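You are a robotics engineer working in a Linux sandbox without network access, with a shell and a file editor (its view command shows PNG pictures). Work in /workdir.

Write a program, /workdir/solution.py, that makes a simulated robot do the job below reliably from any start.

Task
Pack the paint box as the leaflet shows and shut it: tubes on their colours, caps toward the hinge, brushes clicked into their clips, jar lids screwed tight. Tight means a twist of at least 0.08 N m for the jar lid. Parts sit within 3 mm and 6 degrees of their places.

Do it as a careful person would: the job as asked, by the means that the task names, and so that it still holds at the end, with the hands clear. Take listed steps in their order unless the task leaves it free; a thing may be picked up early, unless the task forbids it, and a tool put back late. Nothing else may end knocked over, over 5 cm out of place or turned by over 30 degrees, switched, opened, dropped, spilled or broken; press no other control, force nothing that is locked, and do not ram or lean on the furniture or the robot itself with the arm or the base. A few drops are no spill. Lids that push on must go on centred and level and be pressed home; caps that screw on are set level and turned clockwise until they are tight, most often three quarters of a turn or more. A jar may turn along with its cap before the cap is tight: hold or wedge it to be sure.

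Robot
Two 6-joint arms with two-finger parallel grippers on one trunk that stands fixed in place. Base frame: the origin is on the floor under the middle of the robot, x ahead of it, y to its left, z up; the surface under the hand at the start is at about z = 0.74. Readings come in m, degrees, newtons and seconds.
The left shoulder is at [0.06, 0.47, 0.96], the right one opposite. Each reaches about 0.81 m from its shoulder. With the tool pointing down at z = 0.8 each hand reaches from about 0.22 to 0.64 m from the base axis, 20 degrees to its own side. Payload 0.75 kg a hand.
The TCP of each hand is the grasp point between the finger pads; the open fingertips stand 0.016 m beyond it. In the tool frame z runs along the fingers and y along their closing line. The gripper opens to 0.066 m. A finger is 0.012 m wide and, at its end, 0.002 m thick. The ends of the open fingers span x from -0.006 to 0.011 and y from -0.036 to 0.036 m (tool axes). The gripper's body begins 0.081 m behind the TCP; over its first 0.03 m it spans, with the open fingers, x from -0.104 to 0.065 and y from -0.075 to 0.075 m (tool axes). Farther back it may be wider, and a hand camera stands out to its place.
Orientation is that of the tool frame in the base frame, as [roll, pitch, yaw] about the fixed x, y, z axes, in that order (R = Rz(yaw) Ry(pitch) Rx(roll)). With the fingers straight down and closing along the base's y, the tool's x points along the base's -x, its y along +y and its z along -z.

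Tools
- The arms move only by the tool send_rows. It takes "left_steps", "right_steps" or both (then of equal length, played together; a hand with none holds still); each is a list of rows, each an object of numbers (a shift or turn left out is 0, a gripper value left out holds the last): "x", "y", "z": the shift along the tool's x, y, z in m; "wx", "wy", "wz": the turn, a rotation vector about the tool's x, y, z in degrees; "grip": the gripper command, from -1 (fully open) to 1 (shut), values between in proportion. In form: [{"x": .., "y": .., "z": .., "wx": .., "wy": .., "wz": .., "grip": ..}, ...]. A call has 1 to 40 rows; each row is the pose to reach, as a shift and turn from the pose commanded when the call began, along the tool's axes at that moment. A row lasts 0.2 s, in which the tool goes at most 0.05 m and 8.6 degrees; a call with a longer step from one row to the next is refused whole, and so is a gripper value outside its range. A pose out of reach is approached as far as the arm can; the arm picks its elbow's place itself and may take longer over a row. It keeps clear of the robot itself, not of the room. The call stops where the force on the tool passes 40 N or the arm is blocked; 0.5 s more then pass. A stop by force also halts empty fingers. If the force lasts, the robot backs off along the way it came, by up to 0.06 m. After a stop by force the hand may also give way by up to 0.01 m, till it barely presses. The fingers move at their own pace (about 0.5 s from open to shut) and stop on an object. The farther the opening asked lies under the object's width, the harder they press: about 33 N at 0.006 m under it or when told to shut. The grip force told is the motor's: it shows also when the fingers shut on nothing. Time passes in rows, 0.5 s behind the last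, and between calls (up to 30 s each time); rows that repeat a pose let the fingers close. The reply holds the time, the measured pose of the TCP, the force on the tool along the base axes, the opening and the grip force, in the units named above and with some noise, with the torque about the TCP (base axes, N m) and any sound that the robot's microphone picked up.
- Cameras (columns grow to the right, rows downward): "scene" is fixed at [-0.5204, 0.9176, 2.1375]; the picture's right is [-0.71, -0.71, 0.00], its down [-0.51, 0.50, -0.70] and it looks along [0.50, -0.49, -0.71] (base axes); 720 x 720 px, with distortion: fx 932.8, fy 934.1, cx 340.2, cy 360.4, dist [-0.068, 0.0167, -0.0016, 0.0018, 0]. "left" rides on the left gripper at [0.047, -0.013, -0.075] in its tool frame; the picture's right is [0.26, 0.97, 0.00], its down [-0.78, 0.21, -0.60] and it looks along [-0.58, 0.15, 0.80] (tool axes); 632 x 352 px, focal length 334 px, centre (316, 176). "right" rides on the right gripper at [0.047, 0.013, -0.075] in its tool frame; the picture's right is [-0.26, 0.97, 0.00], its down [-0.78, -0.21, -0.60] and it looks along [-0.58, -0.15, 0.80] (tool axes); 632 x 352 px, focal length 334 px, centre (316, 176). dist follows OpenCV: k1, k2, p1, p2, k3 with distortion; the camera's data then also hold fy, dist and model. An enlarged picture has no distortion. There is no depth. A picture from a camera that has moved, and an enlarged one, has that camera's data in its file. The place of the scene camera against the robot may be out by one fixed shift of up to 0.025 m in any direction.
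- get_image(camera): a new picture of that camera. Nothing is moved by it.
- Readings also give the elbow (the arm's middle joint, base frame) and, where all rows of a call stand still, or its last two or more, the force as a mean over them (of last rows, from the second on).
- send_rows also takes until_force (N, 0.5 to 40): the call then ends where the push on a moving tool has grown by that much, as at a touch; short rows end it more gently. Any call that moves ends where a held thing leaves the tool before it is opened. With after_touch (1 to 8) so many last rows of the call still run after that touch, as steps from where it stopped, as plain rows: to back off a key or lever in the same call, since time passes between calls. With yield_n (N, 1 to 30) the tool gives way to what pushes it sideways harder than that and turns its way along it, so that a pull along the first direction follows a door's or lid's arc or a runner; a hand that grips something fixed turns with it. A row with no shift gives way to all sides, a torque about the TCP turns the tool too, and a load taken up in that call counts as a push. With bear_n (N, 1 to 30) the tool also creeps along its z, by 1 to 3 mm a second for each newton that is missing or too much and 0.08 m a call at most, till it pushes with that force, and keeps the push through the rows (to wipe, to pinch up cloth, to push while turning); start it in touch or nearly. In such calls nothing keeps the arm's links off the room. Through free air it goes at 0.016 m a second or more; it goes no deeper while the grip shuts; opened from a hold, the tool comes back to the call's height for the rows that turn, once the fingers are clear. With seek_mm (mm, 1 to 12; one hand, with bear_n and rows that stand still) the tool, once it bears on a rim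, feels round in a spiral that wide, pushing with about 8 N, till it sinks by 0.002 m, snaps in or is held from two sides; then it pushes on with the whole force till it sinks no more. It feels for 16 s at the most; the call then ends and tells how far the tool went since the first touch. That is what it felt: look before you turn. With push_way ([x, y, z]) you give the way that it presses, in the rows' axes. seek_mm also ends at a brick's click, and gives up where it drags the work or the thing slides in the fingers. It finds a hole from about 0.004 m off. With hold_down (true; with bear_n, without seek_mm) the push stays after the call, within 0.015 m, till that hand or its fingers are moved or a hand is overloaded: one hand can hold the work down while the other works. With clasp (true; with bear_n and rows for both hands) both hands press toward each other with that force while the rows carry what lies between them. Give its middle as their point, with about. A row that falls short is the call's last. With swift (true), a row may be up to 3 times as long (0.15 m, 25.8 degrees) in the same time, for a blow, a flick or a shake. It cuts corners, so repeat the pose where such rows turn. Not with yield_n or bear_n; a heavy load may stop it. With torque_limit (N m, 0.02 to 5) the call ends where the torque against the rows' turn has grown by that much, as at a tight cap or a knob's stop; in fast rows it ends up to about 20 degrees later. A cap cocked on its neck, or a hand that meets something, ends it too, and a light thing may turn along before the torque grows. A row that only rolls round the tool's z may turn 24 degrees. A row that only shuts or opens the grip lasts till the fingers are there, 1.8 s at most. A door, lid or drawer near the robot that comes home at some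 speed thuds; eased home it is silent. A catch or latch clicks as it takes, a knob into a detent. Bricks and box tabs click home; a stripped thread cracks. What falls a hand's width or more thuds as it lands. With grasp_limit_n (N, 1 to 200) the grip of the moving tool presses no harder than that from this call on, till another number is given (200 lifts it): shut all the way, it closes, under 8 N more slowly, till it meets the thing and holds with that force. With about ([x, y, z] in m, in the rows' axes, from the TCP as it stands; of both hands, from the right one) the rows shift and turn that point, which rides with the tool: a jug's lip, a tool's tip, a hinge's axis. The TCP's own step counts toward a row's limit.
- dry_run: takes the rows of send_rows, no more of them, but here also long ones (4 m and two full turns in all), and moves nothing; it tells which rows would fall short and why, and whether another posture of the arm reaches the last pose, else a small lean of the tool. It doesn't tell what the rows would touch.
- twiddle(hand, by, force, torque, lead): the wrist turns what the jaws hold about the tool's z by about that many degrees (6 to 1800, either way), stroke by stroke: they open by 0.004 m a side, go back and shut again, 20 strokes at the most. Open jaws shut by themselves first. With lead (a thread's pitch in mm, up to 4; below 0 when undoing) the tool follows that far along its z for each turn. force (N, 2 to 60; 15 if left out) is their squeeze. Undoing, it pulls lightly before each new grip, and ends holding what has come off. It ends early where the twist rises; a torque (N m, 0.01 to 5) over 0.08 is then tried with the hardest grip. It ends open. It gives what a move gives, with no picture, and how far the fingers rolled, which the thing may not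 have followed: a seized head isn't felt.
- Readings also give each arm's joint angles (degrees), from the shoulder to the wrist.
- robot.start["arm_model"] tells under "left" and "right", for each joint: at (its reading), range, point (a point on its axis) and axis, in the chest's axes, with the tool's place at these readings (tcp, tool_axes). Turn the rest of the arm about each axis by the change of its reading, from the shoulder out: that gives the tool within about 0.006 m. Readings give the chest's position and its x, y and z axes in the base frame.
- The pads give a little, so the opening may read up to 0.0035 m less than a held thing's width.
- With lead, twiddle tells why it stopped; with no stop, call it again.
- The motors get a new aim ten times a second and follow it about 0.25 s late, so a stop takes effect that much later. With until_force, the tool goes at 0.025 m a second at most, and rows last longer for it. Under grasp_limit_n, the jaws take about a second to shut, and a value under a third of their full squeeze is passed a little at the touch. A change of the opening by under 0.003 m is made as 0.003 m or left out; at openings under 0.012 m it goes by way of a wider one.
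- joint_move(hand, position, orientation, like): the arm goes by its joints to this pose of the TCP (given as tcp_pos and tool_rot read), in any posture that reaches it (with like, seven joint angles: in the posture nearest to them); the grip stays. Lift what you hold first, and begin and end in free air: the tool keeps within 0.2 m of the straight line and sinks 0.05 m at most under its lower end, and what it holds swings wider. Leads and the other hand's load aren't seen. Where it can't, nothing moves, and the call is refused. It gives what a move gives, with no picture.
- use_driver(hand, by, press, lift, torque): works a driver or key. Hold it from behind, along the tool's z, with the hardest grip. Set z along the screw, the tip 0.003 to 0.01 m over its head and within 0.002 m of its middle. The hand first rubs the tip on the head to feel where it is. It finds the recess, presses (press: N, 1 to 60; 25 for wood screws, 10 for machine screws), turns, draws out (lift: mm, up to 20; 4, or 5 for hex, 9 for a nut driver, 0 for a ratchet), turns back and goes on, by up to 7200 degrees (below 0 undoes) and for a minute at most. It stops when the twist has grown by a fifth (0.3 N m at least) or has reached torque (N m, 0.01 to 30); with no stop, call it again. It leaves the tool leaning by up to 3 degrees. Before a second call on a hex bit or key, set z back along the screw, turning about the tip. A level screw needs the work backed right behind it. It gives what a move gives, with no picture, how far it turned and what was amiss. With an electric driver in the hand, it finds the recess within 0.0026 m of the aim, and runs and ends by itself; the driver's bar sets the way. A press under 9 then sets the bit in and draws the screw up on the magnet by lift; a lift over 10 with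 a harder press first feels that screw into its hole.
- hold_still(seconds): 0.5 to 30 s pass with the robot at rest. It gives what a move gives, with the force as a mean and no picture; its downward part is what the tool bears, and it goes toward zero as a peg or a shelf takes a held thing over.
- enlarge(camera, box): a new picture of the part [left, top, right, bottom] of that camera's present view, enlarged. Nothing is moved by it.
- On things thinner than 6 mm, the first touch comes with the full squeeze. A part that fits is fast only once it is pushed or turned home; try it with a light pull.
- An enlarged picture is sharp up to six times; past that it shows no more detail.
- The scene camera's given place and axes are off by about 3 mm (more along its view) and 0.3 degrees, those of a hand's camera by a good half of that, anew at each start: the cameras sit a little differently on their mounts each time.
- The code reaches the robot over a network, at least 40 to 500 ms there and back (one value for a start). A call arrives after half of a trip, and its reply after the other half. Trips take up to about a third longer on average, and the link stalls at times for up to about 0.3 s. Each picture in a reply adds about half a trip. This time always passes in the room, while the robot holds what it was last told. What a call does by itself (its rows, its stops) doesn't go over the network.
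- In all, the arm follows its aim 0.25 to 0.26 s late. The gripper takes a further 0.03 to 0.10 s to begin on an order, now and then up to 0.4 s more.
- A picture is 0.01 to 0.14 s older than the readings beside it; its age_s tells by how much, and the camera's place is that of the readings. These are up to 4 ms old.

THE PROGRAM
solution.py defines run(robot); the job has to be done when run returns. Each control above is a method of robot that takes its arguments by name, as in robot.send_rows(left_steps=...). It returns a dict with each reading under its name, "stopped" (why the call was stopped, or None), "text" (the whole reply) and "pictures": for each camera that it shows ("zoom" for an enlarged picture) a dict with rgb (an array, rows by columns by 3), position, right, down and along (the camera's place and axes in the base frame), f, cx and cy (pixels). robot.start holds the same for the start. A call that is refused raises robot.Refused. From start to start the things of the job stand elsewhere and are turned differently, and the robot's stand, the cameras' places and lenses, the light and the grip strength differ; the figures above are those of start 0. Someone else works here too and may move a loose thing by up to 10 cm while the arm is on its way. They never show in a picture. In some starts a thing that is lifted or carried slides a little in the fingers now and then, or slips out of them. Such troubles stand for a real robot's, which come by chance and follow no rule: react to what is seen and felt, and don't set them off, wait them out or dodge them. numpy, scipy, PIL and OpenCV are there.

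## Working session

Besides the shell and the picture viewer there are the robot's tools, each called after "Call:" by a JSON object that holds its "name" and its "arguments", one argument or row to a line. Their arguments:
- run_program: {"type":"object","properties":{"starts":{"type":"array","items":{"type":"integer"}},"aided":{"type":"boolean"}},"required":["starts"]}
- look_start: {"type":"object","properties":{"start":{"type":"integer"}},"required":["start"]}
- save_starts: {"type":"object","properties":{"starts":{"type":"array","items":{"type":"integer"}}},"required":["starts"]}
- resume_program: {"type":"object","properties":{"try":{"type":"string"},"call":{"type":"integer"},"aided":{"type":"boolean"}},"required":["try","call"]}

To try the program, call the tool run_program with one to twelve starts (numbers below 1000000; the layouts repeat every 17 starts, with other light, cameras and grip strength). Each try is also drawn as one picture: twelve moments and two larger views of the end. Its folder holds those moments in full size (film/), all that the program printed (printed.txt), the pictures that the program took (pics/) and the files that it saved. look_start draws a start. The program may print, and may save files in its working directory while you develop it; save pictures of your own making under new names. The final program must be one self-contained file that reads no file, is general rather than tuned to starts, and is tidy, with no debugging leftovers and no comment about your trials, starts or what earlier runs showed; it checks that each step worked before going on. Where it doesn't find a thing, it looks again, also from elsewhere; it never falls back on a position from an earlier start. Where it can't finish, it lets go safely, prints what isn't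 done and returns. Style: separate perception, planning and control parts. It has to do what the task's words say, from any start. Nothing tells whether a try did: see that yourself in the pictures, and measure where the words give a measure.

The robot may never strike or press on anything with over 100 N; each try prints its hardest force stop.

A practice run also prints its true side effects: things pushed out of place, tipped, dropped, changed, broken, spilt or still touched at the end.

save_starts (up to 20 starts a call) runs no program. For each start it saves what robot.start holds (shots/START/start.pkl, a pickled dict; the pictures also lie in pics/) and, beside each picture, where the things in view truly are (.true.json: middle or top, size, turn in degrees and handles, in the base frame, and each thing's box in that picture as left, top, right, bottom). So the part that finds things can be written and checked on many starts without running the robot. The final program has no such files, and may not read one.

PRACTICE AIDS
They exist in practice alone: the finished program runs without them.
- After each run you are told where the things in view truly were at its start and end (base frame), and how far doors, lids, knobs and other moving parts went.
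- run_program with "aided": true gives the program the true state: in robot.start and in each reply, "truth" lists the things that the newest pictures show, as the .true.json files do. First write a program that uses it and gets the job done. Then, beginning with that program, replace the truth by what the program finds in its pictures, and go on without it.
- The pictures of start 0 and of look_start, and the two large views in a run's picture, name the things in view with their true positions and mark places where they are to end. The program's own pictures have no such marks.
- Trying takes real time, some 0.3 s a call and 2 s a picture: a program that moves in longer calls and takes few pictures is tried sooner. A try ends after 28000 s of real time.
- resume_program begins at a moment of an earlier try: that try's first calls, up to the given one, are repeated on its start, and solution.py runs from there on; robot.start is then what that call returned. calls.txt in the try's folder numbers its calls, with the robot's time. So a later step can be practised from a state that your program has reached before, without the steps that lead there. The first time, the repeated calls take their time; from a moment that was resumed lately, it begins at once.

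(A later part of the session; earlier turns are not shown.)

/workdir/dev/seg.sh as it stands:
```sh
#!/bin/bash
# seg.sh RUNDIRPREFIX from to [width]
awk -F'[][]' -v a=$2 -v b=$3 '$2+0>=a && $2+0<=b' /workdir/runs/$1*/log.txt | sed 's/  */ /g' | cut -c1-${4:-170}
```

```bash
cd /workdir; python3 dev/sum.py 039 1800
```

```text
039_start10 ready t=114 | [44]survey  | [44]aside white tube | [62]aside yellow tube | [78]aside red tube | [129]!the box is not to be seen. | [135]recover failed Trouble('the box is not to be seen') call last):   File "solution.py", line 2406, in recover     self.eyes.find_box | [139]recover failed Trouble('the box is not to be seen') call last):   File "solution.py", line 2406, in recover     self.eyes.find_box | [143]recover failed Trouble('the box is not to be seen') call last):   File "solution.py", line 2406, in recover     self.eyes.find_box | [143]aside jar | [163]drag [460.1 85.9] -111 | [191]drag [371.8 62.8] -88 | [564]!the jar doesn't go in. | [604]x14 packed jar True (array([ 0.2, -0.2, -0. , -0. ]), 0) true [-0.9 -0.8 0. -1. ] tilt 0 | [650]x5 packed jar True (array([ 0.9, -0.5, -0. , 0.7]), 0) true [ 0.9 -1.8 0. 0. ] tilt 0 | [738]!the lid is not where it was. | shut True | [869]The paint box is packed and shut. | [869]calls 869 pics 232 real 2581 cpu 182 sim 1879.1 

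039_start13 ready t=92 | [48]right hand out of reach, approached as far as the arm can: row 35 (row 35: the arm wou | [48]!a pose was out of reach. | ready t=298 | [98]survey  | [98]aside green tube | [142]drag [357.1 -4.7] -91 | [151]!the white tube is not where it was. | [423]x1 packed black brush False (array([-3. , -0.4, -0. , 0.6]), 0) true [-2.6 0.7 -0.5 0. ] tilt 0 | [509]x4 packed tin True (array([ 0.4, -0.2, 0. , -0.1]), 0) true [-0.1 0.3 0. 0. ] tilt 0 | [603]x8 packed jar True (array([-0.2, -0.5, -0. , 1.1]), 0) true [-0.9 0.3 0. 0. ] tilt 0 | [746]x8 packed lid True (array([ 0.7, 0.4, -1.9, -0.4]), 0) true [ 0.1 1.3 -0.5 0. ] tilt 0 | [834]heard: thud'] | shut True | [851]The paint box is packed and shut. | [851]calls 851 pics 218 real 2260 cpu 155 sim 1513.7 

039_start2 ready t=138 | [56]survey  | [56]aside white tube | [76]aside yellow tube | [133]drag [404.4 47.4] -86 | [295]released [ 4.3 -0.1 -0.5 -2. ] tilt 30 | [302]x1 packed blue tube False (array([ 3.8, -0.3, -0.2, -2.4]), 30) true [ 4.3 -0.1 -0.5 -2. ] tilt 30 | [313]!the blue tube is not in the hand. | [325]!the blue tube lies otherwise than planned. | [353]released [ 2. -0.2 -0.5 0. ] tilt 30 | [361]x1 packed blue tube False (array([ 1.4, -1.1, -0. , -0.4]), 30) true [ 2. -0.2 -0.5 0. ] tilt 30 | [387]righting blue tube | [401]righted [ 0.1  2.9 -0.5 -1. ] tilt 0 | [401]x0 packed blue tube True (array([-0.8, 1.8, -0.1, -0.6]), 0) true [ 0.1 2.9 -0.5 -1. ] tilt 0 | [486]!the black brush is not where it was. | [499]!the black brush is not where it was. | [510]!the black brush is not where it was. | [539]x1 packed black brush False (array([-4.7, -0.7, 0. , 0.4]), 0) true [-4.3 -0. 0.5 0. ] tilt 12 | [697]x12 packed jar True (array([ 0.4, -0.7, -0. , -1.7]), 0) true [ 0.2 0.1 0. -0. ] tilt 0 | [782]!the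 jar doesn't go in. | [856]x20 packed jar True (array([-0.3, 0.6, -0. , 1.5]), 0) true [ 0.1 2.2 0. -0. ] tilt 0 | [1026]CAPPED | [1026]calls 1026 pics 252 real 2630 cpu 166 sim 2026.7 

039_start4 ready t=98 | [39]survey  | [39]aside white tube | [91]drag [374.8 -5.1] -92 | [115]released [-3.3 0.9 -0.5 1. ] tilt 30 | [123]x1 packed white tube False (array([-4.3, -3.1, -2.8, 1.1]), -30) true [-3.3 -0.1 -0.5 1. ] tilt 30 | [125]righting white tube | [139]righted [ 1.6  2.9 -0.5 -1. ] tilt 0 | [139]x0 packed white tube True (array([ 1.4, 2.1, -0. , -1.2]), 0) true [ 1.6 2.9 -0.5 -1. ] tilt 0 | [141]!the yellow tube is not where it was. | [148]aside yellow tube | [167]x0 packed yellow tube False true [-270.1 101.8 -8.5 -119. ] tilt 0 | [321]x1 packed green tube True (array([-1. , -2.5, -0. , 0.5]), 0) true [-1.2 -2.7 -0.5 0. ] tilt 0 | [420]x1 packed black brush False (array([-3.8, 0.2, -0. , 0.8]), 0) true [-2.6 0.7 -0.5 0. ] tilt 0 | [540]!the tin doesn't go in. | [573]x13 packed tin True (array([ 0.7, 0.4, -0. , 0. ]), 0) true [0.9 0.4 0. 0. ] tilt 0 | [804]heard: thud'] | shut True | [818]The paint box is packed and shut. | [818]calls 818 pics 210 real 2195 cpu 132 sim 1494.6 

039_start6 ready t=93 | [48]survey jar | [48]aside white tube | [67]aside red tube | [116]drag [491.6 10.6] 160 | [118]aside yellow tube | [161]drag [444.8 9.7] -150 | [189]drag [354.1 38.8] -88 | [390]x1 packed red brush False (array([-4. , -0.3, -0. , -0.1]), 0) true [-2.4 -0.3 0.5 0. ] tilt 0 | [521]x4 packed black brush True (array([-0.5, 0.5, 0. , -0.1]), 0) true [-0.4 -0.3 -0.5 1. ] tilt 1 | [561]x3 packed tin False (array([ 8.9, 0.4, 0. , -0.3]), 0) true [2.2 1.2 5. 0. ] tilt 21 | [566]!the tin lies otherwise than planned. | [572]!the tin lies otherwise than planned. | [579]!the tin is not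 where it was. | [628]survey tin | [674]x5 packed jar True (array([ 0.5, -0.4, -0. , -0.3]), 0) true [ 1. 1.2 0. -0. ] tilt 0 | [694]survey  | [704]!the tin lies otherwise than planned. | [711]!the tin is not where it was. | [723]!the tin is not where it was. | [748]survey  | [755]!the tin is not where it was. | [947]!the tin lies otherwise than planned. | [947]CAPPED | [947]calls 947 pics 271 real 2398 cpu 189 sim 1767.4 

039_start7 ready t=117 | [38]survey  | [38]aside white tube | [56]released [-262. -41.9 -8.5 30. ] tilt 30 | [59]aside yellow tube | [76]aside red tube | [124]drag [403.6 36.7] -91 | [149]released [ 0.7 -1.1 0.5 0. ] tilt 6 | [227]x1 packed red tube True (array([-0. , -1.6, -0. , -0.5]), 0) true [-0.3 -2.4 -0.5 0. ] tilt 0 | [372]x2 packed blue brush False (array([-4.5, -0.3, 0. , 1. ]), 0) true [-4.1 -0.3 -0.5 0. ] tilt 0 | [519]x5 packed jar True (array([ 0.7, 0.1, -0. , -0.3]), 0) true [1. 0.4 0. 0. ] tilt 0 | [552]x3 packed jar True (array([ 0.3, -0.6, 0. , -2. ]), 0) true [1.1 0.4 0. 0. ] tilt 0 | [745]heard: thud'] | shut True | [761]The paint box is packed and shut. | [761]calls 761 pics 192 real 2177 cpu 126 sim 1530.0 

039_start8 ready t=88 | [32]survey  | [32]aside yellow tube | [52]aside red tube | [97]drag [520.2 61.6] 36 | [122]drag [526.2 53. ] -2 | [146]stopped in row 7 (left hand): the arm was blocked; the commanded pose is now the measu | [146]!stopped in row 7 (left hand): the arm was blocked; the commanded pose is now the measured one. | [177]drag [460.1 44.7] -89 | [179]aside white tube | [199]x0 packed white tube False true [-292. 150.1 -8.5 -121. ] tilt 0 | [585]!the tin doesn't go in. | [622]x13 packed tin True (array([-0.1, 0.2, -0. , 0.1]), 0) true [0. 0.3 0. 0. ] tilt 0 | [810]x6 packed lid True (array([ 0.1, 0.5, -1. , -0.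 ]), 0) true [ 0. 1.3 -0.5 0. ] tilt 0 | [900]heard: thud'] | shut True | [915]The paint box is packed and shut. | [915]calls 915 pics 230 real 2134 cpu 140 sim 1448.0 

039_start9 [5]!the box is not to be seen. | [8]recover failed Trouble('the box is not to be seen') call last):   File "solution.py", line 2406, in recover     self.eyes.find_box | [11]recover failed Trouble('the box is not to be seen') call last):   File "solution.py", line 2406, in recover     self.eyes.find_box | [14]recover failed Trouble('the box is not to be seen') call last):   File "solution.py", line 2406, in recover     self.eyes.find_box | [19]!the box is not to be seen. | [22]recover failed Trouble('the box is not to be seen') call last):   File "solution.py", line 2406, in recover     self.eyes.find_box | [25]recover failed Trouble('the box is not to be seen') call last):   File "solution.py", line 2406, in recover     self.eyes.find_box | [28]recover failed Trouble('the box is not to be seen') call last):   File "solution.py", line 2406, in recover     self.eyes.find_box | [33]!the box is not to be seen. | [36]recover failed Trouble('the box is not to be seen') call last):   File "solution.py", line 2406, in recover     self.eyes.find_box | [39]recover failed Trouble('the box is not to be seen') call last):   File "solution.py", line 2406, in recover     self.eyes.find_box | [42]recover failed Trouble('the box is not to be seen') call last):   File "solution.py", line 2406, in recover     self.eyes.find_box | [42]Not done: the box was not found, so nothing is packed. | [42]calls 42 pics 12 real 161 cpu 37 sim 84.6 
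```

```bash
cd /workdir; dev/seg.sh 039_start2 690 790 130 | grep -v "boxfit" | grep "held\|lowered\|take\|grip\|packed" | head -64
```

```text
[693] lowered True [0.2 0. 0.2]
[694] grip 39.3 -> 39.2
[697] packed jar True (array([ 0.4, -0.7, -0. , -1.7]), 0) true [ 0.2 0.1 0. -0. ] tilt 0
[697] take jar right [ 434.2 -363.6 758. ] tilt 0 [ 16. 28. 111. 0. 41. -15.]
[705] grip 0.0 -> 33.3
[709] held 0.90 179 [ 0.4 -0.3 0.6 0. 0.1 -0.2] est [ 0.3 0.7 42.8 0.3] true [ 0. 1.2 43. -0. ] tilt 0
[713] held 0.83 184 [-0.1 -0. 0.2 0.1 0. 0.1] est [ 0.6 -0.6 20.7 -0.3] true [-0. 0.2 21. -1. ] tilt 0
[717] lowered False [ 0.4 1. 10.7]
[719] held 0.89 180 [-0. 0. 0. 0.1 0.2 -0.1] est [ 1.2 1.4 20.9 -0.1] true [ 1.1 2.1 21. -1. ] tilt 0
[723] lowered False [-0.6 0.3 10.8]
[725] held 0.88 184 [-0.1 0. 0. 0.1 0.2 -0. ] est [ 0.6 0.9 21.8 0.3] true [ 0. 1.2 22. -0. ] tilt 0
[729] lowered False [ 0.1 0.5 10.6]
[731] held 0.85 184 [-0. -0. -0. 0. -0. 0.] est [ 0.2 -0.1 21.6 -0.2] true [-0. 0.2 22. -0. ] tilt 0
[735] lowered False [ 0.9 0.6 10.8]
[737] held 0.91 184 [-0. 0. -0. 0.1 0. 0. ] est [-0.1 -0.2 21.9 -0. ] true [-0. 0.2 22. -0. ] tilt 0
[741] lowered False [ 2. 0.9 10.6]
[743] held 0.89 184 [-0. -0. -0. 0. 0. -0.] est [ 1.1 2.1 22.1 -0.3] true [ 1.2 3.1 22. -1. ] tilt 0
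[747] lowered False [ 0.9 0.5 10.8]
[749] held 0.82 185 [-0. 0. 0. 0. -0. -0.] est [-0.6 -1.1 19.7 0.3] true [-1.1 -0.8 20. -0. ] tilt 1
[753] lowered False [-0.2 0.3 10.5]
[755] held 0.88 184 [ 0. 0. -0. 0. 0. -0.] est [-0.1 -0.6 22. -0.1] true [-0. 0.2 22. -0. ] tilt 0
[759] lowered False [ 0.1 0.6 10.8]
[761] held 0.82 185 [-0. -0. 0. 0. -0. 0.1] est [ 1.2 -0.1 19.7 -0.3] true [ 1. 0.1 20. -0. ] tilt 0
[765] lowered False [ 0.7 1.2 10.8]
[767] held 0.81 187 [-0.1 0. -0. 0.1 0. -0. ] est [ 0.3 -1.7 18.7 -0. ] true [-0.1 -0.8 19. -0. ] tilt 0
[769] lowered False [ 0.2 0.6 10.8]
[771] held 0.87 186 [ 0.1 0. -0. 0. -0.1 -0.2] est [-0. -1. 22.3 0.2] true [-0.1 -0.8 23. -0. ] tilt 1
[775] lowered False [ 1.1 0.5 11. ]
[777] held 0.91 183 [ 0. 0. -0.1 0. 0. -0.1] est [-0.5 1.7 22.1 0.5] true [-0.9 2.2 23. -0. ] tilt 1
[781] lowered False [ 2. 3.4 10.8]
[788] held 0.96 183 [ 0.1 0.1 -0.3 0. 0.1 0.5] est [300.5 28.4 35.8 28. ] true [299. 30.6 36. 28. ] tilt 0
```

```bash
cd /workdir && dev/seg.sh 039_start8 520 622 130 | grep "held\|lowered\|take\|grip\|packed" | head -50;  dev/seg.sh 039_start6 521 580 150 | grep -v boxfit| grep -v recover
```

```text
[520] held 0.94 236 [-0. -0. 0. -0. -0. 0.] est [-0.4 -1.3 22.5 0.1] true [ 0. -1.7 23. 0. ] tilt 1
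[524] lowered False [ 2.1 -0. 10.9]
[526] held 0.94 236 [ 0. -0. -0. -0. -0.1 0. ] est [ 0.2 -0.5 18.5 0.1] true [ 0. -0.7 19. 0. ] tilt 0
[530] lowered False [ 0.3 1.1 11.1]
[532] held 0.93 234 [-0.1 -0. 0.1 0. 0. -0.1] est [ 1.3 0.3 20.3 0.2] true [ 1. 0.3 20. 0. ] tilt 0
[536] lowered False [ 0.8 -0.5 11.5]
[538] held 0.93 235 [-0.2 -0. 0.1 0.1 0.9 -0.1] est [ 1.5 -0.8 21.2 0.4] true [ 2. -1.7 21. 1. ] tilt 1
[542] lowered False [ 1.4 0.3 10.6]
[544] held 0.92 238 [ 0.3 0.1 -0.4 0.1 -0.6 0.2] est [-0.5 0.7 19.6 -0. ] true [-1. 0.3 20. 0. ] tilt 1
[548] lowered False [-0.9 1.3 11.2]
[550] held 0.91 239 [-0.2 -0. 0.2 0.1 0.4 -0.1] est [ 0.8 2.3 22. -0.1] true [ 1. 1.3 22. 0. ] tilt 0
[554] lowered False [ 0.4 -1.1 11.3]
[556] held 0.95 238 [-0.2 0. 0.1 0.1 0.2 -0.1] est [ 1.2 -0.3 20.4 0.1] true [ 1. -0.7 20. 0. ] tilt 0
[560] lowered False [ 1.2 2. 11.2]
[562] held 0.93 236 [-0. 0. -0.2 0.1 0.5 0. ] est [ 0.5 1.6 21.8 -0.2] true [ 0. 0.3 22. 0. ] tilt 0
[566] lowered False [ 2.2 2.5 11.2]
[568] held 0.93 238 [-0.3 -0. 0.1 0. 1. -0.1] est [ 2.4 -0.9 19.4 0.1] true [ 2. -1.7 20. 0. ] tilt 1
[572] lowered False [ 2. 0.1 11.1]
[574] held 0.93 236 [ 0. 0.1 -0.2 0. 0. 0. ] est [-2.7 -0.9 23.1 0.3] true [-3. -0.7 23. 1. ] tilt 0
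[578] lowered False [ 0.3 0. 11.8]
[580] held 0.94 237 [-0.1 -0. 0.1 -0. 0.5 0.1] est [-1.4 1.4 20.5 -0.2] true [-2. 0.3 21. 0. ] tilt 0
[584] lowered False [ 2.2 1.1 11.6]
[591] held 0.67 237 [ 0. -0. 0. 0.1 0.1 -0.1] est [304.4 139.2 35.3 21.2] true [304. 140.3 35. 22. ] tilt 0
[594] grip 38.3 -> 38.4
[597] take tin right [ 666.8 -374.5 759. ] tilt 16 [ 8. 55. 56. 5. 54. -17.]
[606] grip 0.0 -> 33.3
[610] held 0.95 232 [ 0.6 -0.1 0.1 0.1 0.6 0.2] est [ 0.1 1.4 43. -0.6] true [ 0. 2.3 42. 0. ] tilt 1
[614] held 0.94 234 [-0. -0. 0.1 0. -0. -0. ] est [ 0.8 -1.1 20. 0.2] true [ 1. -0.7 20. 1. ] tilt 0
[618] lowered True [0. 0. 1.2]
[619] grip 38.3 -> 38.4
[622] packed tin True (array([-0.1, 0.2, -0. , 0.1]), 0) true [0. 0.3 0. 0. ] tilt 0
[622] take jar right [ 561.1 -392.8 758. ] tilt 0 [ 9. 45. 77. 0. 58. -2.]
[521] ok black brush sup 0.75 n 127 col 0.63 sh 0.80 [433.5 69.3 766.5] err [-2.5 2.3 0.5 -0.2]
[521] click_in True
[521] packed black brush True (array([-0.5, 0.5, 0. , -0.1]), 0) true [-0.4 -0.3 -0.5 1. ] tilt 1
[521] ===== pack tin 0 t=908 real=1304
[521] take tin right [ 510.5 -406.6 759. ] tilt 16 [ 15. 32. 101. -22. 42. -96.]
[524] ok tin sup 1.00 n 129 col 0.81 sh 1.00 [ 511.6 -400.8 759. ] err [ 0.6 2.2 -0. 0.2]
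[525] settled [-0.3 0.3 1. ] 0.4
[526] ok tin sup 1.00 n 169 col 0.80 sh 1.00 [ 511.7 -400.8 759. ] err [ 0.7 2.2 -0. 0.1]
[527] settled [-0.5 -0.2 0.6] 0.3
[528] grip 0.0 -> 49.2
[532] held 0.84 257 [ 0. -0.2 0.5 -0. 0.7 -0.1] est [-2.7 0.4 41.7 0.4] true [-2.8 1.3 42. 1. ] tilt 1
[535] settled [-0.4 -0.9 -1.7] 0.4
[536] held 0.78 259 [ 0. -0. -0. 0. 0.5 0.3] est [ 1.4 -0.3 20.9 -0.4] true [ 1.2 0.2 21. 0. ] tilt 1
[539] settled [-0.1 -0.7 0.7] 0.2
[540] lowered False [ 1.5 -0.4 11.1]
[542] held 0.84 263 [ 0.1 0. -0.3 0. 1.5 -0.1] est [ 0.6 -1.1 20.5 0.3] true [-0.8 -0.7 20. 1. ] tilt 1
[545] settled [-0.7 -0.1 0.7] 0.1
[546] lowered False [ 1.3 2.3 10.4]
[548] held 0.70 261 [-0. 0. -0. 0. -0.1 -0.2] est [-1.3 1. 22. -0.1] true [-2.8 1.3 22. 0. ] tilt 3
[551] settled [ 0.2 1.5 -1.1] 0.3
[553] lowered True [ 1.1 -1. 8. ]
[554] grip 54.2 -> 54.2
[557] NO tin sup 0.59 n 120 col 0.53 sh 0.99 [413. -77.4 767. ] err [-2. 2.6 -5. 0.4]
[557] ok tin sup 0.72 n 101 col 0.50 sh 0.83 [413.2 -85. 767. ] err [-1.8 -5. -5. 0.5]
[559] ok tin sup 0.82 n 108 col 0.58 sh 1.00 [412.8 -85.1 765.1] err [-2.2 -5.1 -6.9 0.9]
[561] ok tin sup 0.95 n 129 col 0.60 sh 1.00 [413.3 -84.9 764.6] err [-1.7 -4.9 -7.4 0.9]
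[561] packed tin False (array([ 8.9, 0.4, 0. , -0.3]), 0) true [2.2 1.2 5. 0. ] tilt 21
[561] ===== pack tin 1 t=972 real=1387
[563] ok tin sup 0.95 n 139 col 0.48 sh 1.00 [412.7 -83.3 764.7] err [-2.3 -3.3 -7.3 0.6]
[563] take tin left [412.7 -83.3 764.7] tilt 35 [ -52. 59. 51. -24. 49. -131.]
[566] ok tin sup 0.98 n 207 col 0.74 sh 0.99 [412.5 -78.9 771. ] err [-2.5 1.1 -1. 0.2]
[566] PRINT Trying anew: the tin lies otherwise than planned.
[569] ===== pack tin 2 t=990 real=1404
[569] take tin right [412.5 -78.9 771. ] tilt 8 [38. 38. 93. 39. 39. 98.]
[572] ok tin sup 0.75 n 129 col 0.66 sh 0.95 [413.4 -84.4 767. ] err [-1.6 -4.4 -5. 1. ]
[572] PRINT Trying anew: the tin lies otherwise than planned.
[574] grip 66.0 -> 66.0
[577] ===== pack tin 3 t=1008 real=1423
[577] take tin right [413.4 -84.4 767. ] tilt 16 [ 52. 57. 51. -10. 84. -38.]
[579] NO tin sup 0.65 n 173 col 0.49 sh 0.98 [412.4 -83.5 768. ] err [-2.6 -3.5 -4. 1.1]
[579] NO tin sup 0.57 n 129 col 0.55 sh 1.00 [412.8 -77.1 770.4] err [-2.2 2.9 -1.6 1. ]
[579] PRINT Trying anew: the tin is not where it was.
```

```bash
cd /workdir && wc -l src/*.py && cat dev/mk.sh dev/dbg.py dev/r0.py && ls runs | tail -20
```

```text
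   181 src/00_geometry.py
   190 src/10_shapes.py
   282 src/20_vision.py
   143 src/25_things.py
   513 src/30_world.py
   134 src/40_plan.py
   426 src/45_ways.py
   245 src/50_control.py
   557 src/60_job.py
  2671 total
#!/bin/bash
cd /workdir; cat src/[0-9]*.py "$@" > /workdir/solution.py; python3 -m py_compile solution.py; rm -rf __pycache__

import pickle,time,base64,zlib,traceback,sys
np.set_printoptions(precision=1,suppress=True,linewidth=190)
class D: n=0; truth=[]; pic=0; t0=time.time(); snaps=[]; verbose=1; log=open('log.txt','w'); marks={}; resume=None; depth=0
def say(*a): print(f'[{D.n}]',*a,file=D.log,flush=True)
_print=print
class Cap(BaseException): pass
D.troubles=0; D.cap=7; D.tmax=1900
def print(*a,**k):
    anew=str(a[0]).startswith('Trying anew')
    if not anew: _print(*a,**k)
    if 'file' not in k: say('PRINT',*a)
    D.troubles+=anew
    if anew and D.troubles>D.cap: raise Cap
def wstate(W):
    w=W.world
    return dict(cal=(w.calibration.state.copy(),w.calibration.spread.astype('f8'),dict(w.calibration.mount)),things=[(t.pose,t.doubt,t.in_box,t.packed,t.seat,t.last,t.tight,t.strokes,t.placings) for t in [w.box,w.rest]+w.parts],cover=w.cover,clear=np.packbits(w.clear),edge=w.edge,shift=W.eyes.scene_shift,held={a.side:(None if a.load is None else w.parts.index(a.load),a.held,a.width) for a in W.arms.values()})
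def mark(name):
    W=D.w; s=wstate(W); s.update(sight=W.world.sightings.copy(),unseen=W.world.unseen.astype('f2'),arms={a.side:(a.aim,copy.deepcopy(vars(a.lag))) for a in W.arms.values()},readings={a:b for a,b in W.link.readings.items() if a not in('pictures','truth','arm_model')},scene={k:v for k,v in W.link.start['pictures']['scene'].items() if k!='rgb'},masks={k:(np.packbits(v.free),v.focal,v.centre) for k,v in W.eyes.masks.items()},n=D.n)
    if W.link.readings['time']-D.tstart>D.tmax: raise Cap
    s['eyes']=(W.eyes.sighting,W.eyes.hands_saw_box); D.marks[D.n]=s; say('=====',name,'t=%.0f real=%.0f'%(W.link.readings['time'],time.time()-D.t0))
def restore(W):
    s=pickle.loads(zlib.decompress(base64.b64decode(D.resume))); w=W.world; c=w.calibration; c.state,c.spread,c.mount=s['cal']; D.n=s['n']
    for t,x in zip([w.box,w.rest]+w.parts,s['things']): t.pose,t.doubt,t.in_box,t.packed,_,t.last,t.tight,t.strokes,t.placings=(x+(False,False,0))[:9]
    w.cover=s['cover']; w.edge=s['edge']; w.sightings=s['sight']; w.unseen=s['unseen'].astype(float); w.mark_clear(np.unpackbits(s['clear'])[:w.clear.size].reshape(w.clear.shape)>0); W.eyes.scene_shift=s['shift']; W.eyes.sighting,W.eyes.hands_saw_box=s.get('eyes',(None,True))
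    W.link.readings=s['readings']; W.link.start={'pictures':{'scene':dict(s['scene'],rgb=np.zeros((720,720,3),'u1'))}}
    for k,a in W.arms.items():
        a.aim=s['arms'][k][0]; vars(a.lag).update(s['arms'][k][1]); i,a.held,a.width=s['held'][k]; a.load=None if i is None else w.parts[i]
        fr,f,ce=s['masks'][k]; v=View(dict(rgb=np.zeros((352,632,3)),f=f,cx=ce[0]+.5,cy=ce[1]+.5),c.mount[k]); v.free=np.unpackbits(fr).reshape(352,632); W.eyes.masks[k]=v
_call=Link.call
def _dcall(s,name,**k):
    D.n+=1; r=_call(s,name,**k)
    if r.get('pictures'):
        D.pic+=1; D.truth=r.get('truth') or []
        if hasattr(D,'w'):
            p=list(r['pictures'].values())[0]
            D.snaps.append(dict(wstate(D.w),n=D.n,cam=k['camera'],pos=list(p['position']),readings={a:b for a,b in s.readings.items() if a not in('pictures','truth','arm_model')},truth=D.truth))
    else:
        notes=[l[:200] for l in r['text'].split('\n') if not l.startswith(('left_','right_','chest','time',"left j","right j","stops so"))]
        if notes and (name!='dry_run' or 'short' in r['text']): say("   !",name,notes)
    return r
Link.call=_dcall
def tentry(thing,frame):
    nm={'tube':thing.colour+' paint tube','brush':thing.colour+' paint brush','jar':'wax jar','tin':'tack tin','lid':'jar lid','box':'paint box','rest':'-'}[thing.kind]
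    ts=[t for t in D.truth if t['name']==nm]
    return min(ts,key=lambda t:norm(np.array(t['centre'])*1e3-frame[:3,3])) if ts else None
def tru(thing,frame):
    t=tentry(thing,frame)
    if t is None: return None
    T=level_pose(*np.array(t['centre'])*1e3,t['yaw'])
    return T@pose((0,10.7,-18)) if thing.kind=='box' else T
def err(thing,frame):
    T=None if frame is None else tru(thing,frame)
    return '' if T is None else np.r_[frame[:3,3]-T[:3,3],wrap(yaw_of(frame)-yaw_of(T),thing.period)]
def off_seat(thing,box,frame):
    o=inverse(box@thing.seat)@frame; return np.r_[o[:3,3],wrap(yaw_of(o),thing.period)]
def true_off(thing):
    w=D.w.world; B,T=tru(w.box,w.box.pose),tru(thing,thing.pose)
    return '' if B is None or T is None else f"{off_seat(thing,B,T)} tilt {tentry(thing,thing.pose).get('tilt')}"
def wrap_(cls,name,after=None,before=None):
    f=getattr(cls,name)
    def g(s,*a,**k):
        if before: before(s,*a,**k)
        r=f(s,*a,**k)
        if after: after(r,s,*a,**k)
        return r
    setattr(cls,name,g)
_fe=fit_edges
def fit_edges(view,shape,guess,*a,**k):
    f=_fe(view,shape,guess,*a,**k); D.fit=f
    if shape in(BOX,OPEN_BOX,SHUT_BOX): say(f'     boxfit {view.side} {f.support:.2f} {f.count}',six_of(inverse(guess)@f.pose),'err',err(D.w.world.box,f.pose))
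    return f
def _conf(r,s,view,thing,guess,*a,**k):
    f=D.fit if r is None else _fe(view,thing.shape,r,spread_of([.01]*6),s.world.bodies(thing)); sc,sh=colour_scores(view,thing,f.pose,np.zeros((1,3)),s.world.bodies(thing))
    if D.verbose>1 or norm(view.eye-guess[:3,3])<230: say(f'     {"ok " if r is not None else "NO "}{thing} sup {f.support:.2f} n {f.count} col {sc[0]:.2f} sh {sh[0]:.2f}',f.pose[:3,3],'err',err(thing,f.pose),*((round(roll_of(f.pose)),label_roll(view,f.pose)) if thing.kind=='tube' else ()))
def _lg(r,s,arm):
    if r.kind=='tube' and D.truth: s.link.picture(arm.side); say('  released',true_off(r))
wrap_(Handler,'let_go',_lg)
wrap_(Eyes,'confirm',_conf)
wrap_(Eyes,'see_held',lambda r,s,view,thing,held:say(f'     held {D.fit.support:.2f} {D.fit.count}',None if r is None else six_of(r@inverse(held)),'est',off_seat(thing,view.box if view.box is not None else s.world.box.pose,view.tool@(held if r is None else r)),'true',true_off(thing)))
wrap_(Arm,'settle',lambda r,s,tool,**k:say('     settled',apply(s.tool,PAD)-apply(tool,PAD),'%.1f'%gap(s.tool,tool)[1]))
wrap_(Arm,'grip',lambda r,s,o,f=None:say('     grip %.1f -> %.1f'%(o,s.opening)))
wrap_(Handler,'take',before=lambda s,way:say('  take',way.thing,way.side,way.thing.pose[:3,3],'tilt %.0f'%angle_between(way.grasp.tool[:3,2],-Z),joints_at(way.side,way.thing.pose@way.grasp.tool).round()))
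wrap_(Handler,'drag',before=lambda s,way:say('  drag',way.side,apply(way.grasp.tool,PAD),len(way.goal),way.goal[-1][:2,3],round(yaw_of(way.goal[-1]))),after=lambda r,s,way:say('  dragged',s.world.box.pose[:2,3],round(yaw_of(s.world.box.pose))))
wrap_(Handler,'recover',before=lambda s:say('  recover',traceback.format_exc(limit=-4).replace('\n',' ')[-400:]))
wrap_(Packer,'lower',lambda r,s,arm,tool:say('  lowered',r,apply(arm.tool,PAD)-apply(tool,PAD)))
wrap_(Packer,'pack',before=lambda s,t,c:mark(f'pack {t} {c}'),after=lambda r,s,t,c:say('  packed',t,r,'' if t.in_box is None else (off_seat(t,np.eye(4),t.in_box),round(roll_of(t.in_box))),'true',true_off(t)))
wrap_(Packer,'press_on',lambda r,s,arm,tool,**k:say('  lowered',r,np.array(k['heights']),apply(arm.tool,PAD)-apply(tool,PAD)))
wrap_(Packer,'click_in',lambda r,s,b,c:say('  click_in',c()))
wrap_(Arm,'press',lambda r,s,*a:say('  pressed',apply(inverse(D.w.world.box.pose)@s.tool,PAD)))
wrap_(Packer,'poise',lambda r,s,*a:say('  poised',r[0].side,a[0],'tilt %.0f'%angle_between(r[1][:3,2],-Z),r[0].joints.round()))
wrap_(Packer,'flatten',before=lambda s,t:say('  righting',t),after=lambda r,s,t:say('  righted',true_off(t)))
wrap_(Eyes,'seek_in_box',lambda r,s,v,t:say('  seek_in_box',t,r,err(t,t.pose)))
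wrap_(Eyes,'find_box',lambda r,s,*a:r and say('  box moved',s.world.box.pose[:2,3]))
wrap_(Handler,'set_aside',before=lambda s,t,*a:say('  aside',t))
wrap_(Packer,'screw',before=lambda s,t,c:mark(f'screw {c}'),after=lambda r,s,t,c:say('  screwed',r,true_off(t)))
wrap_(Packer,'inspect',before=lambda s,c:mark('inspect'),after=lambda r,s,c:say('  inspected',*[f"\n      {t} {t.packed} {'' if t.in_box is None else off_seat(t,np.eye(4),t.in_box)} true {true_off(t) if t.pose is not None else ''}" for t in s.world.parts]))
wrap_(Packer,'shut',before=lambda s,c:mark(f'shut {c}'),after=lambda r,s,c:say('  shut',r))
wrap_(Packer,'ease_down',before=lambda s,*a:say('  ease',a))
wrap_(Eyes,'see_cover',lambda r,s:say('  cover',s.world.cover))
wrap_(Eyes,'is_down',lambda r,s,v,l:say('  is_down',r,'%.2f'%D.fit.support,apply(inverse(v.box),D.fit.pose[:3,3]),true_off(l)))
wrap_(Arm,'spin',lambda r,s,a,**k:say('     spin %.0f'%a,r,'at %.0f'%s.joints[5],apply(s.tool,PAD*Z),'open %.1f'%s.opening,s.link.readings[s.side+'_wrist_torque']))
wrap_(Arm,'twist',lambda r,s,*a:say('  twist',r,'spin %.0f'%s.joints[5],'tips',apply(s.tool,PAD)))
wrap_(Worker,'get_ready',lambda r,s:mark('ready'))
wrap_(Worker,'survey',lambda r,s,*a:say('  surveyed edge',s.world.edge,'box',s.world.box.pose[:2,3],*[f'{t}:{t.doubt:.0f}' for t in s.world.parts],s.world.rest.pose is not None))
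_wi=Worker.__init__
def _dwi(s,robot):
    if D.resume and 'left_tcp_pos' not in robot.start: robot.start.update(pickle.loads(zlib.decompress(base64.b64decode(D.resume)))['readings'])
    _wi(s,robot); D.w=s; D.tstart=robot.start['time']
    if D.resume: restore(s)
Worker.__init__=_dwi
def dsave():
    pickle.dump(D.snaps,open('snaps.pkl','wb')); pickle.dump(D.marks,open('marks.pkl','wb')); print('calls',D.n,'pics',D.pic,'real %.0f cpu %.0f'%(time.time()-D.t0,time.process_time()),'sim',D.w.link.readings['time'])
_rec=Handler.recover
def _drec(s):
    try: return _rec(s)
    except Exception as e: say('PRINT recover failed',repr(e),traceback.format_exc(limit=-3).replace('\n',' ')[-300:]); raise
Handler.recover=_drec
_run=run
def run(robot):
    if D.resume: Packer.begin=lambda s,c:True
    try: _run(robot)
    except Cap: print('CAPPED')
    finally: dsave()
033_start11
033_start3
033_start5
033_start6
034_start3
035_start3
036_start3
037_start1
037_start3
037_start6
037_start8
038_start1
039_start10
039_start13
039_start2
039_start4
039_start6
039_start7
039_start8
039_start9
```

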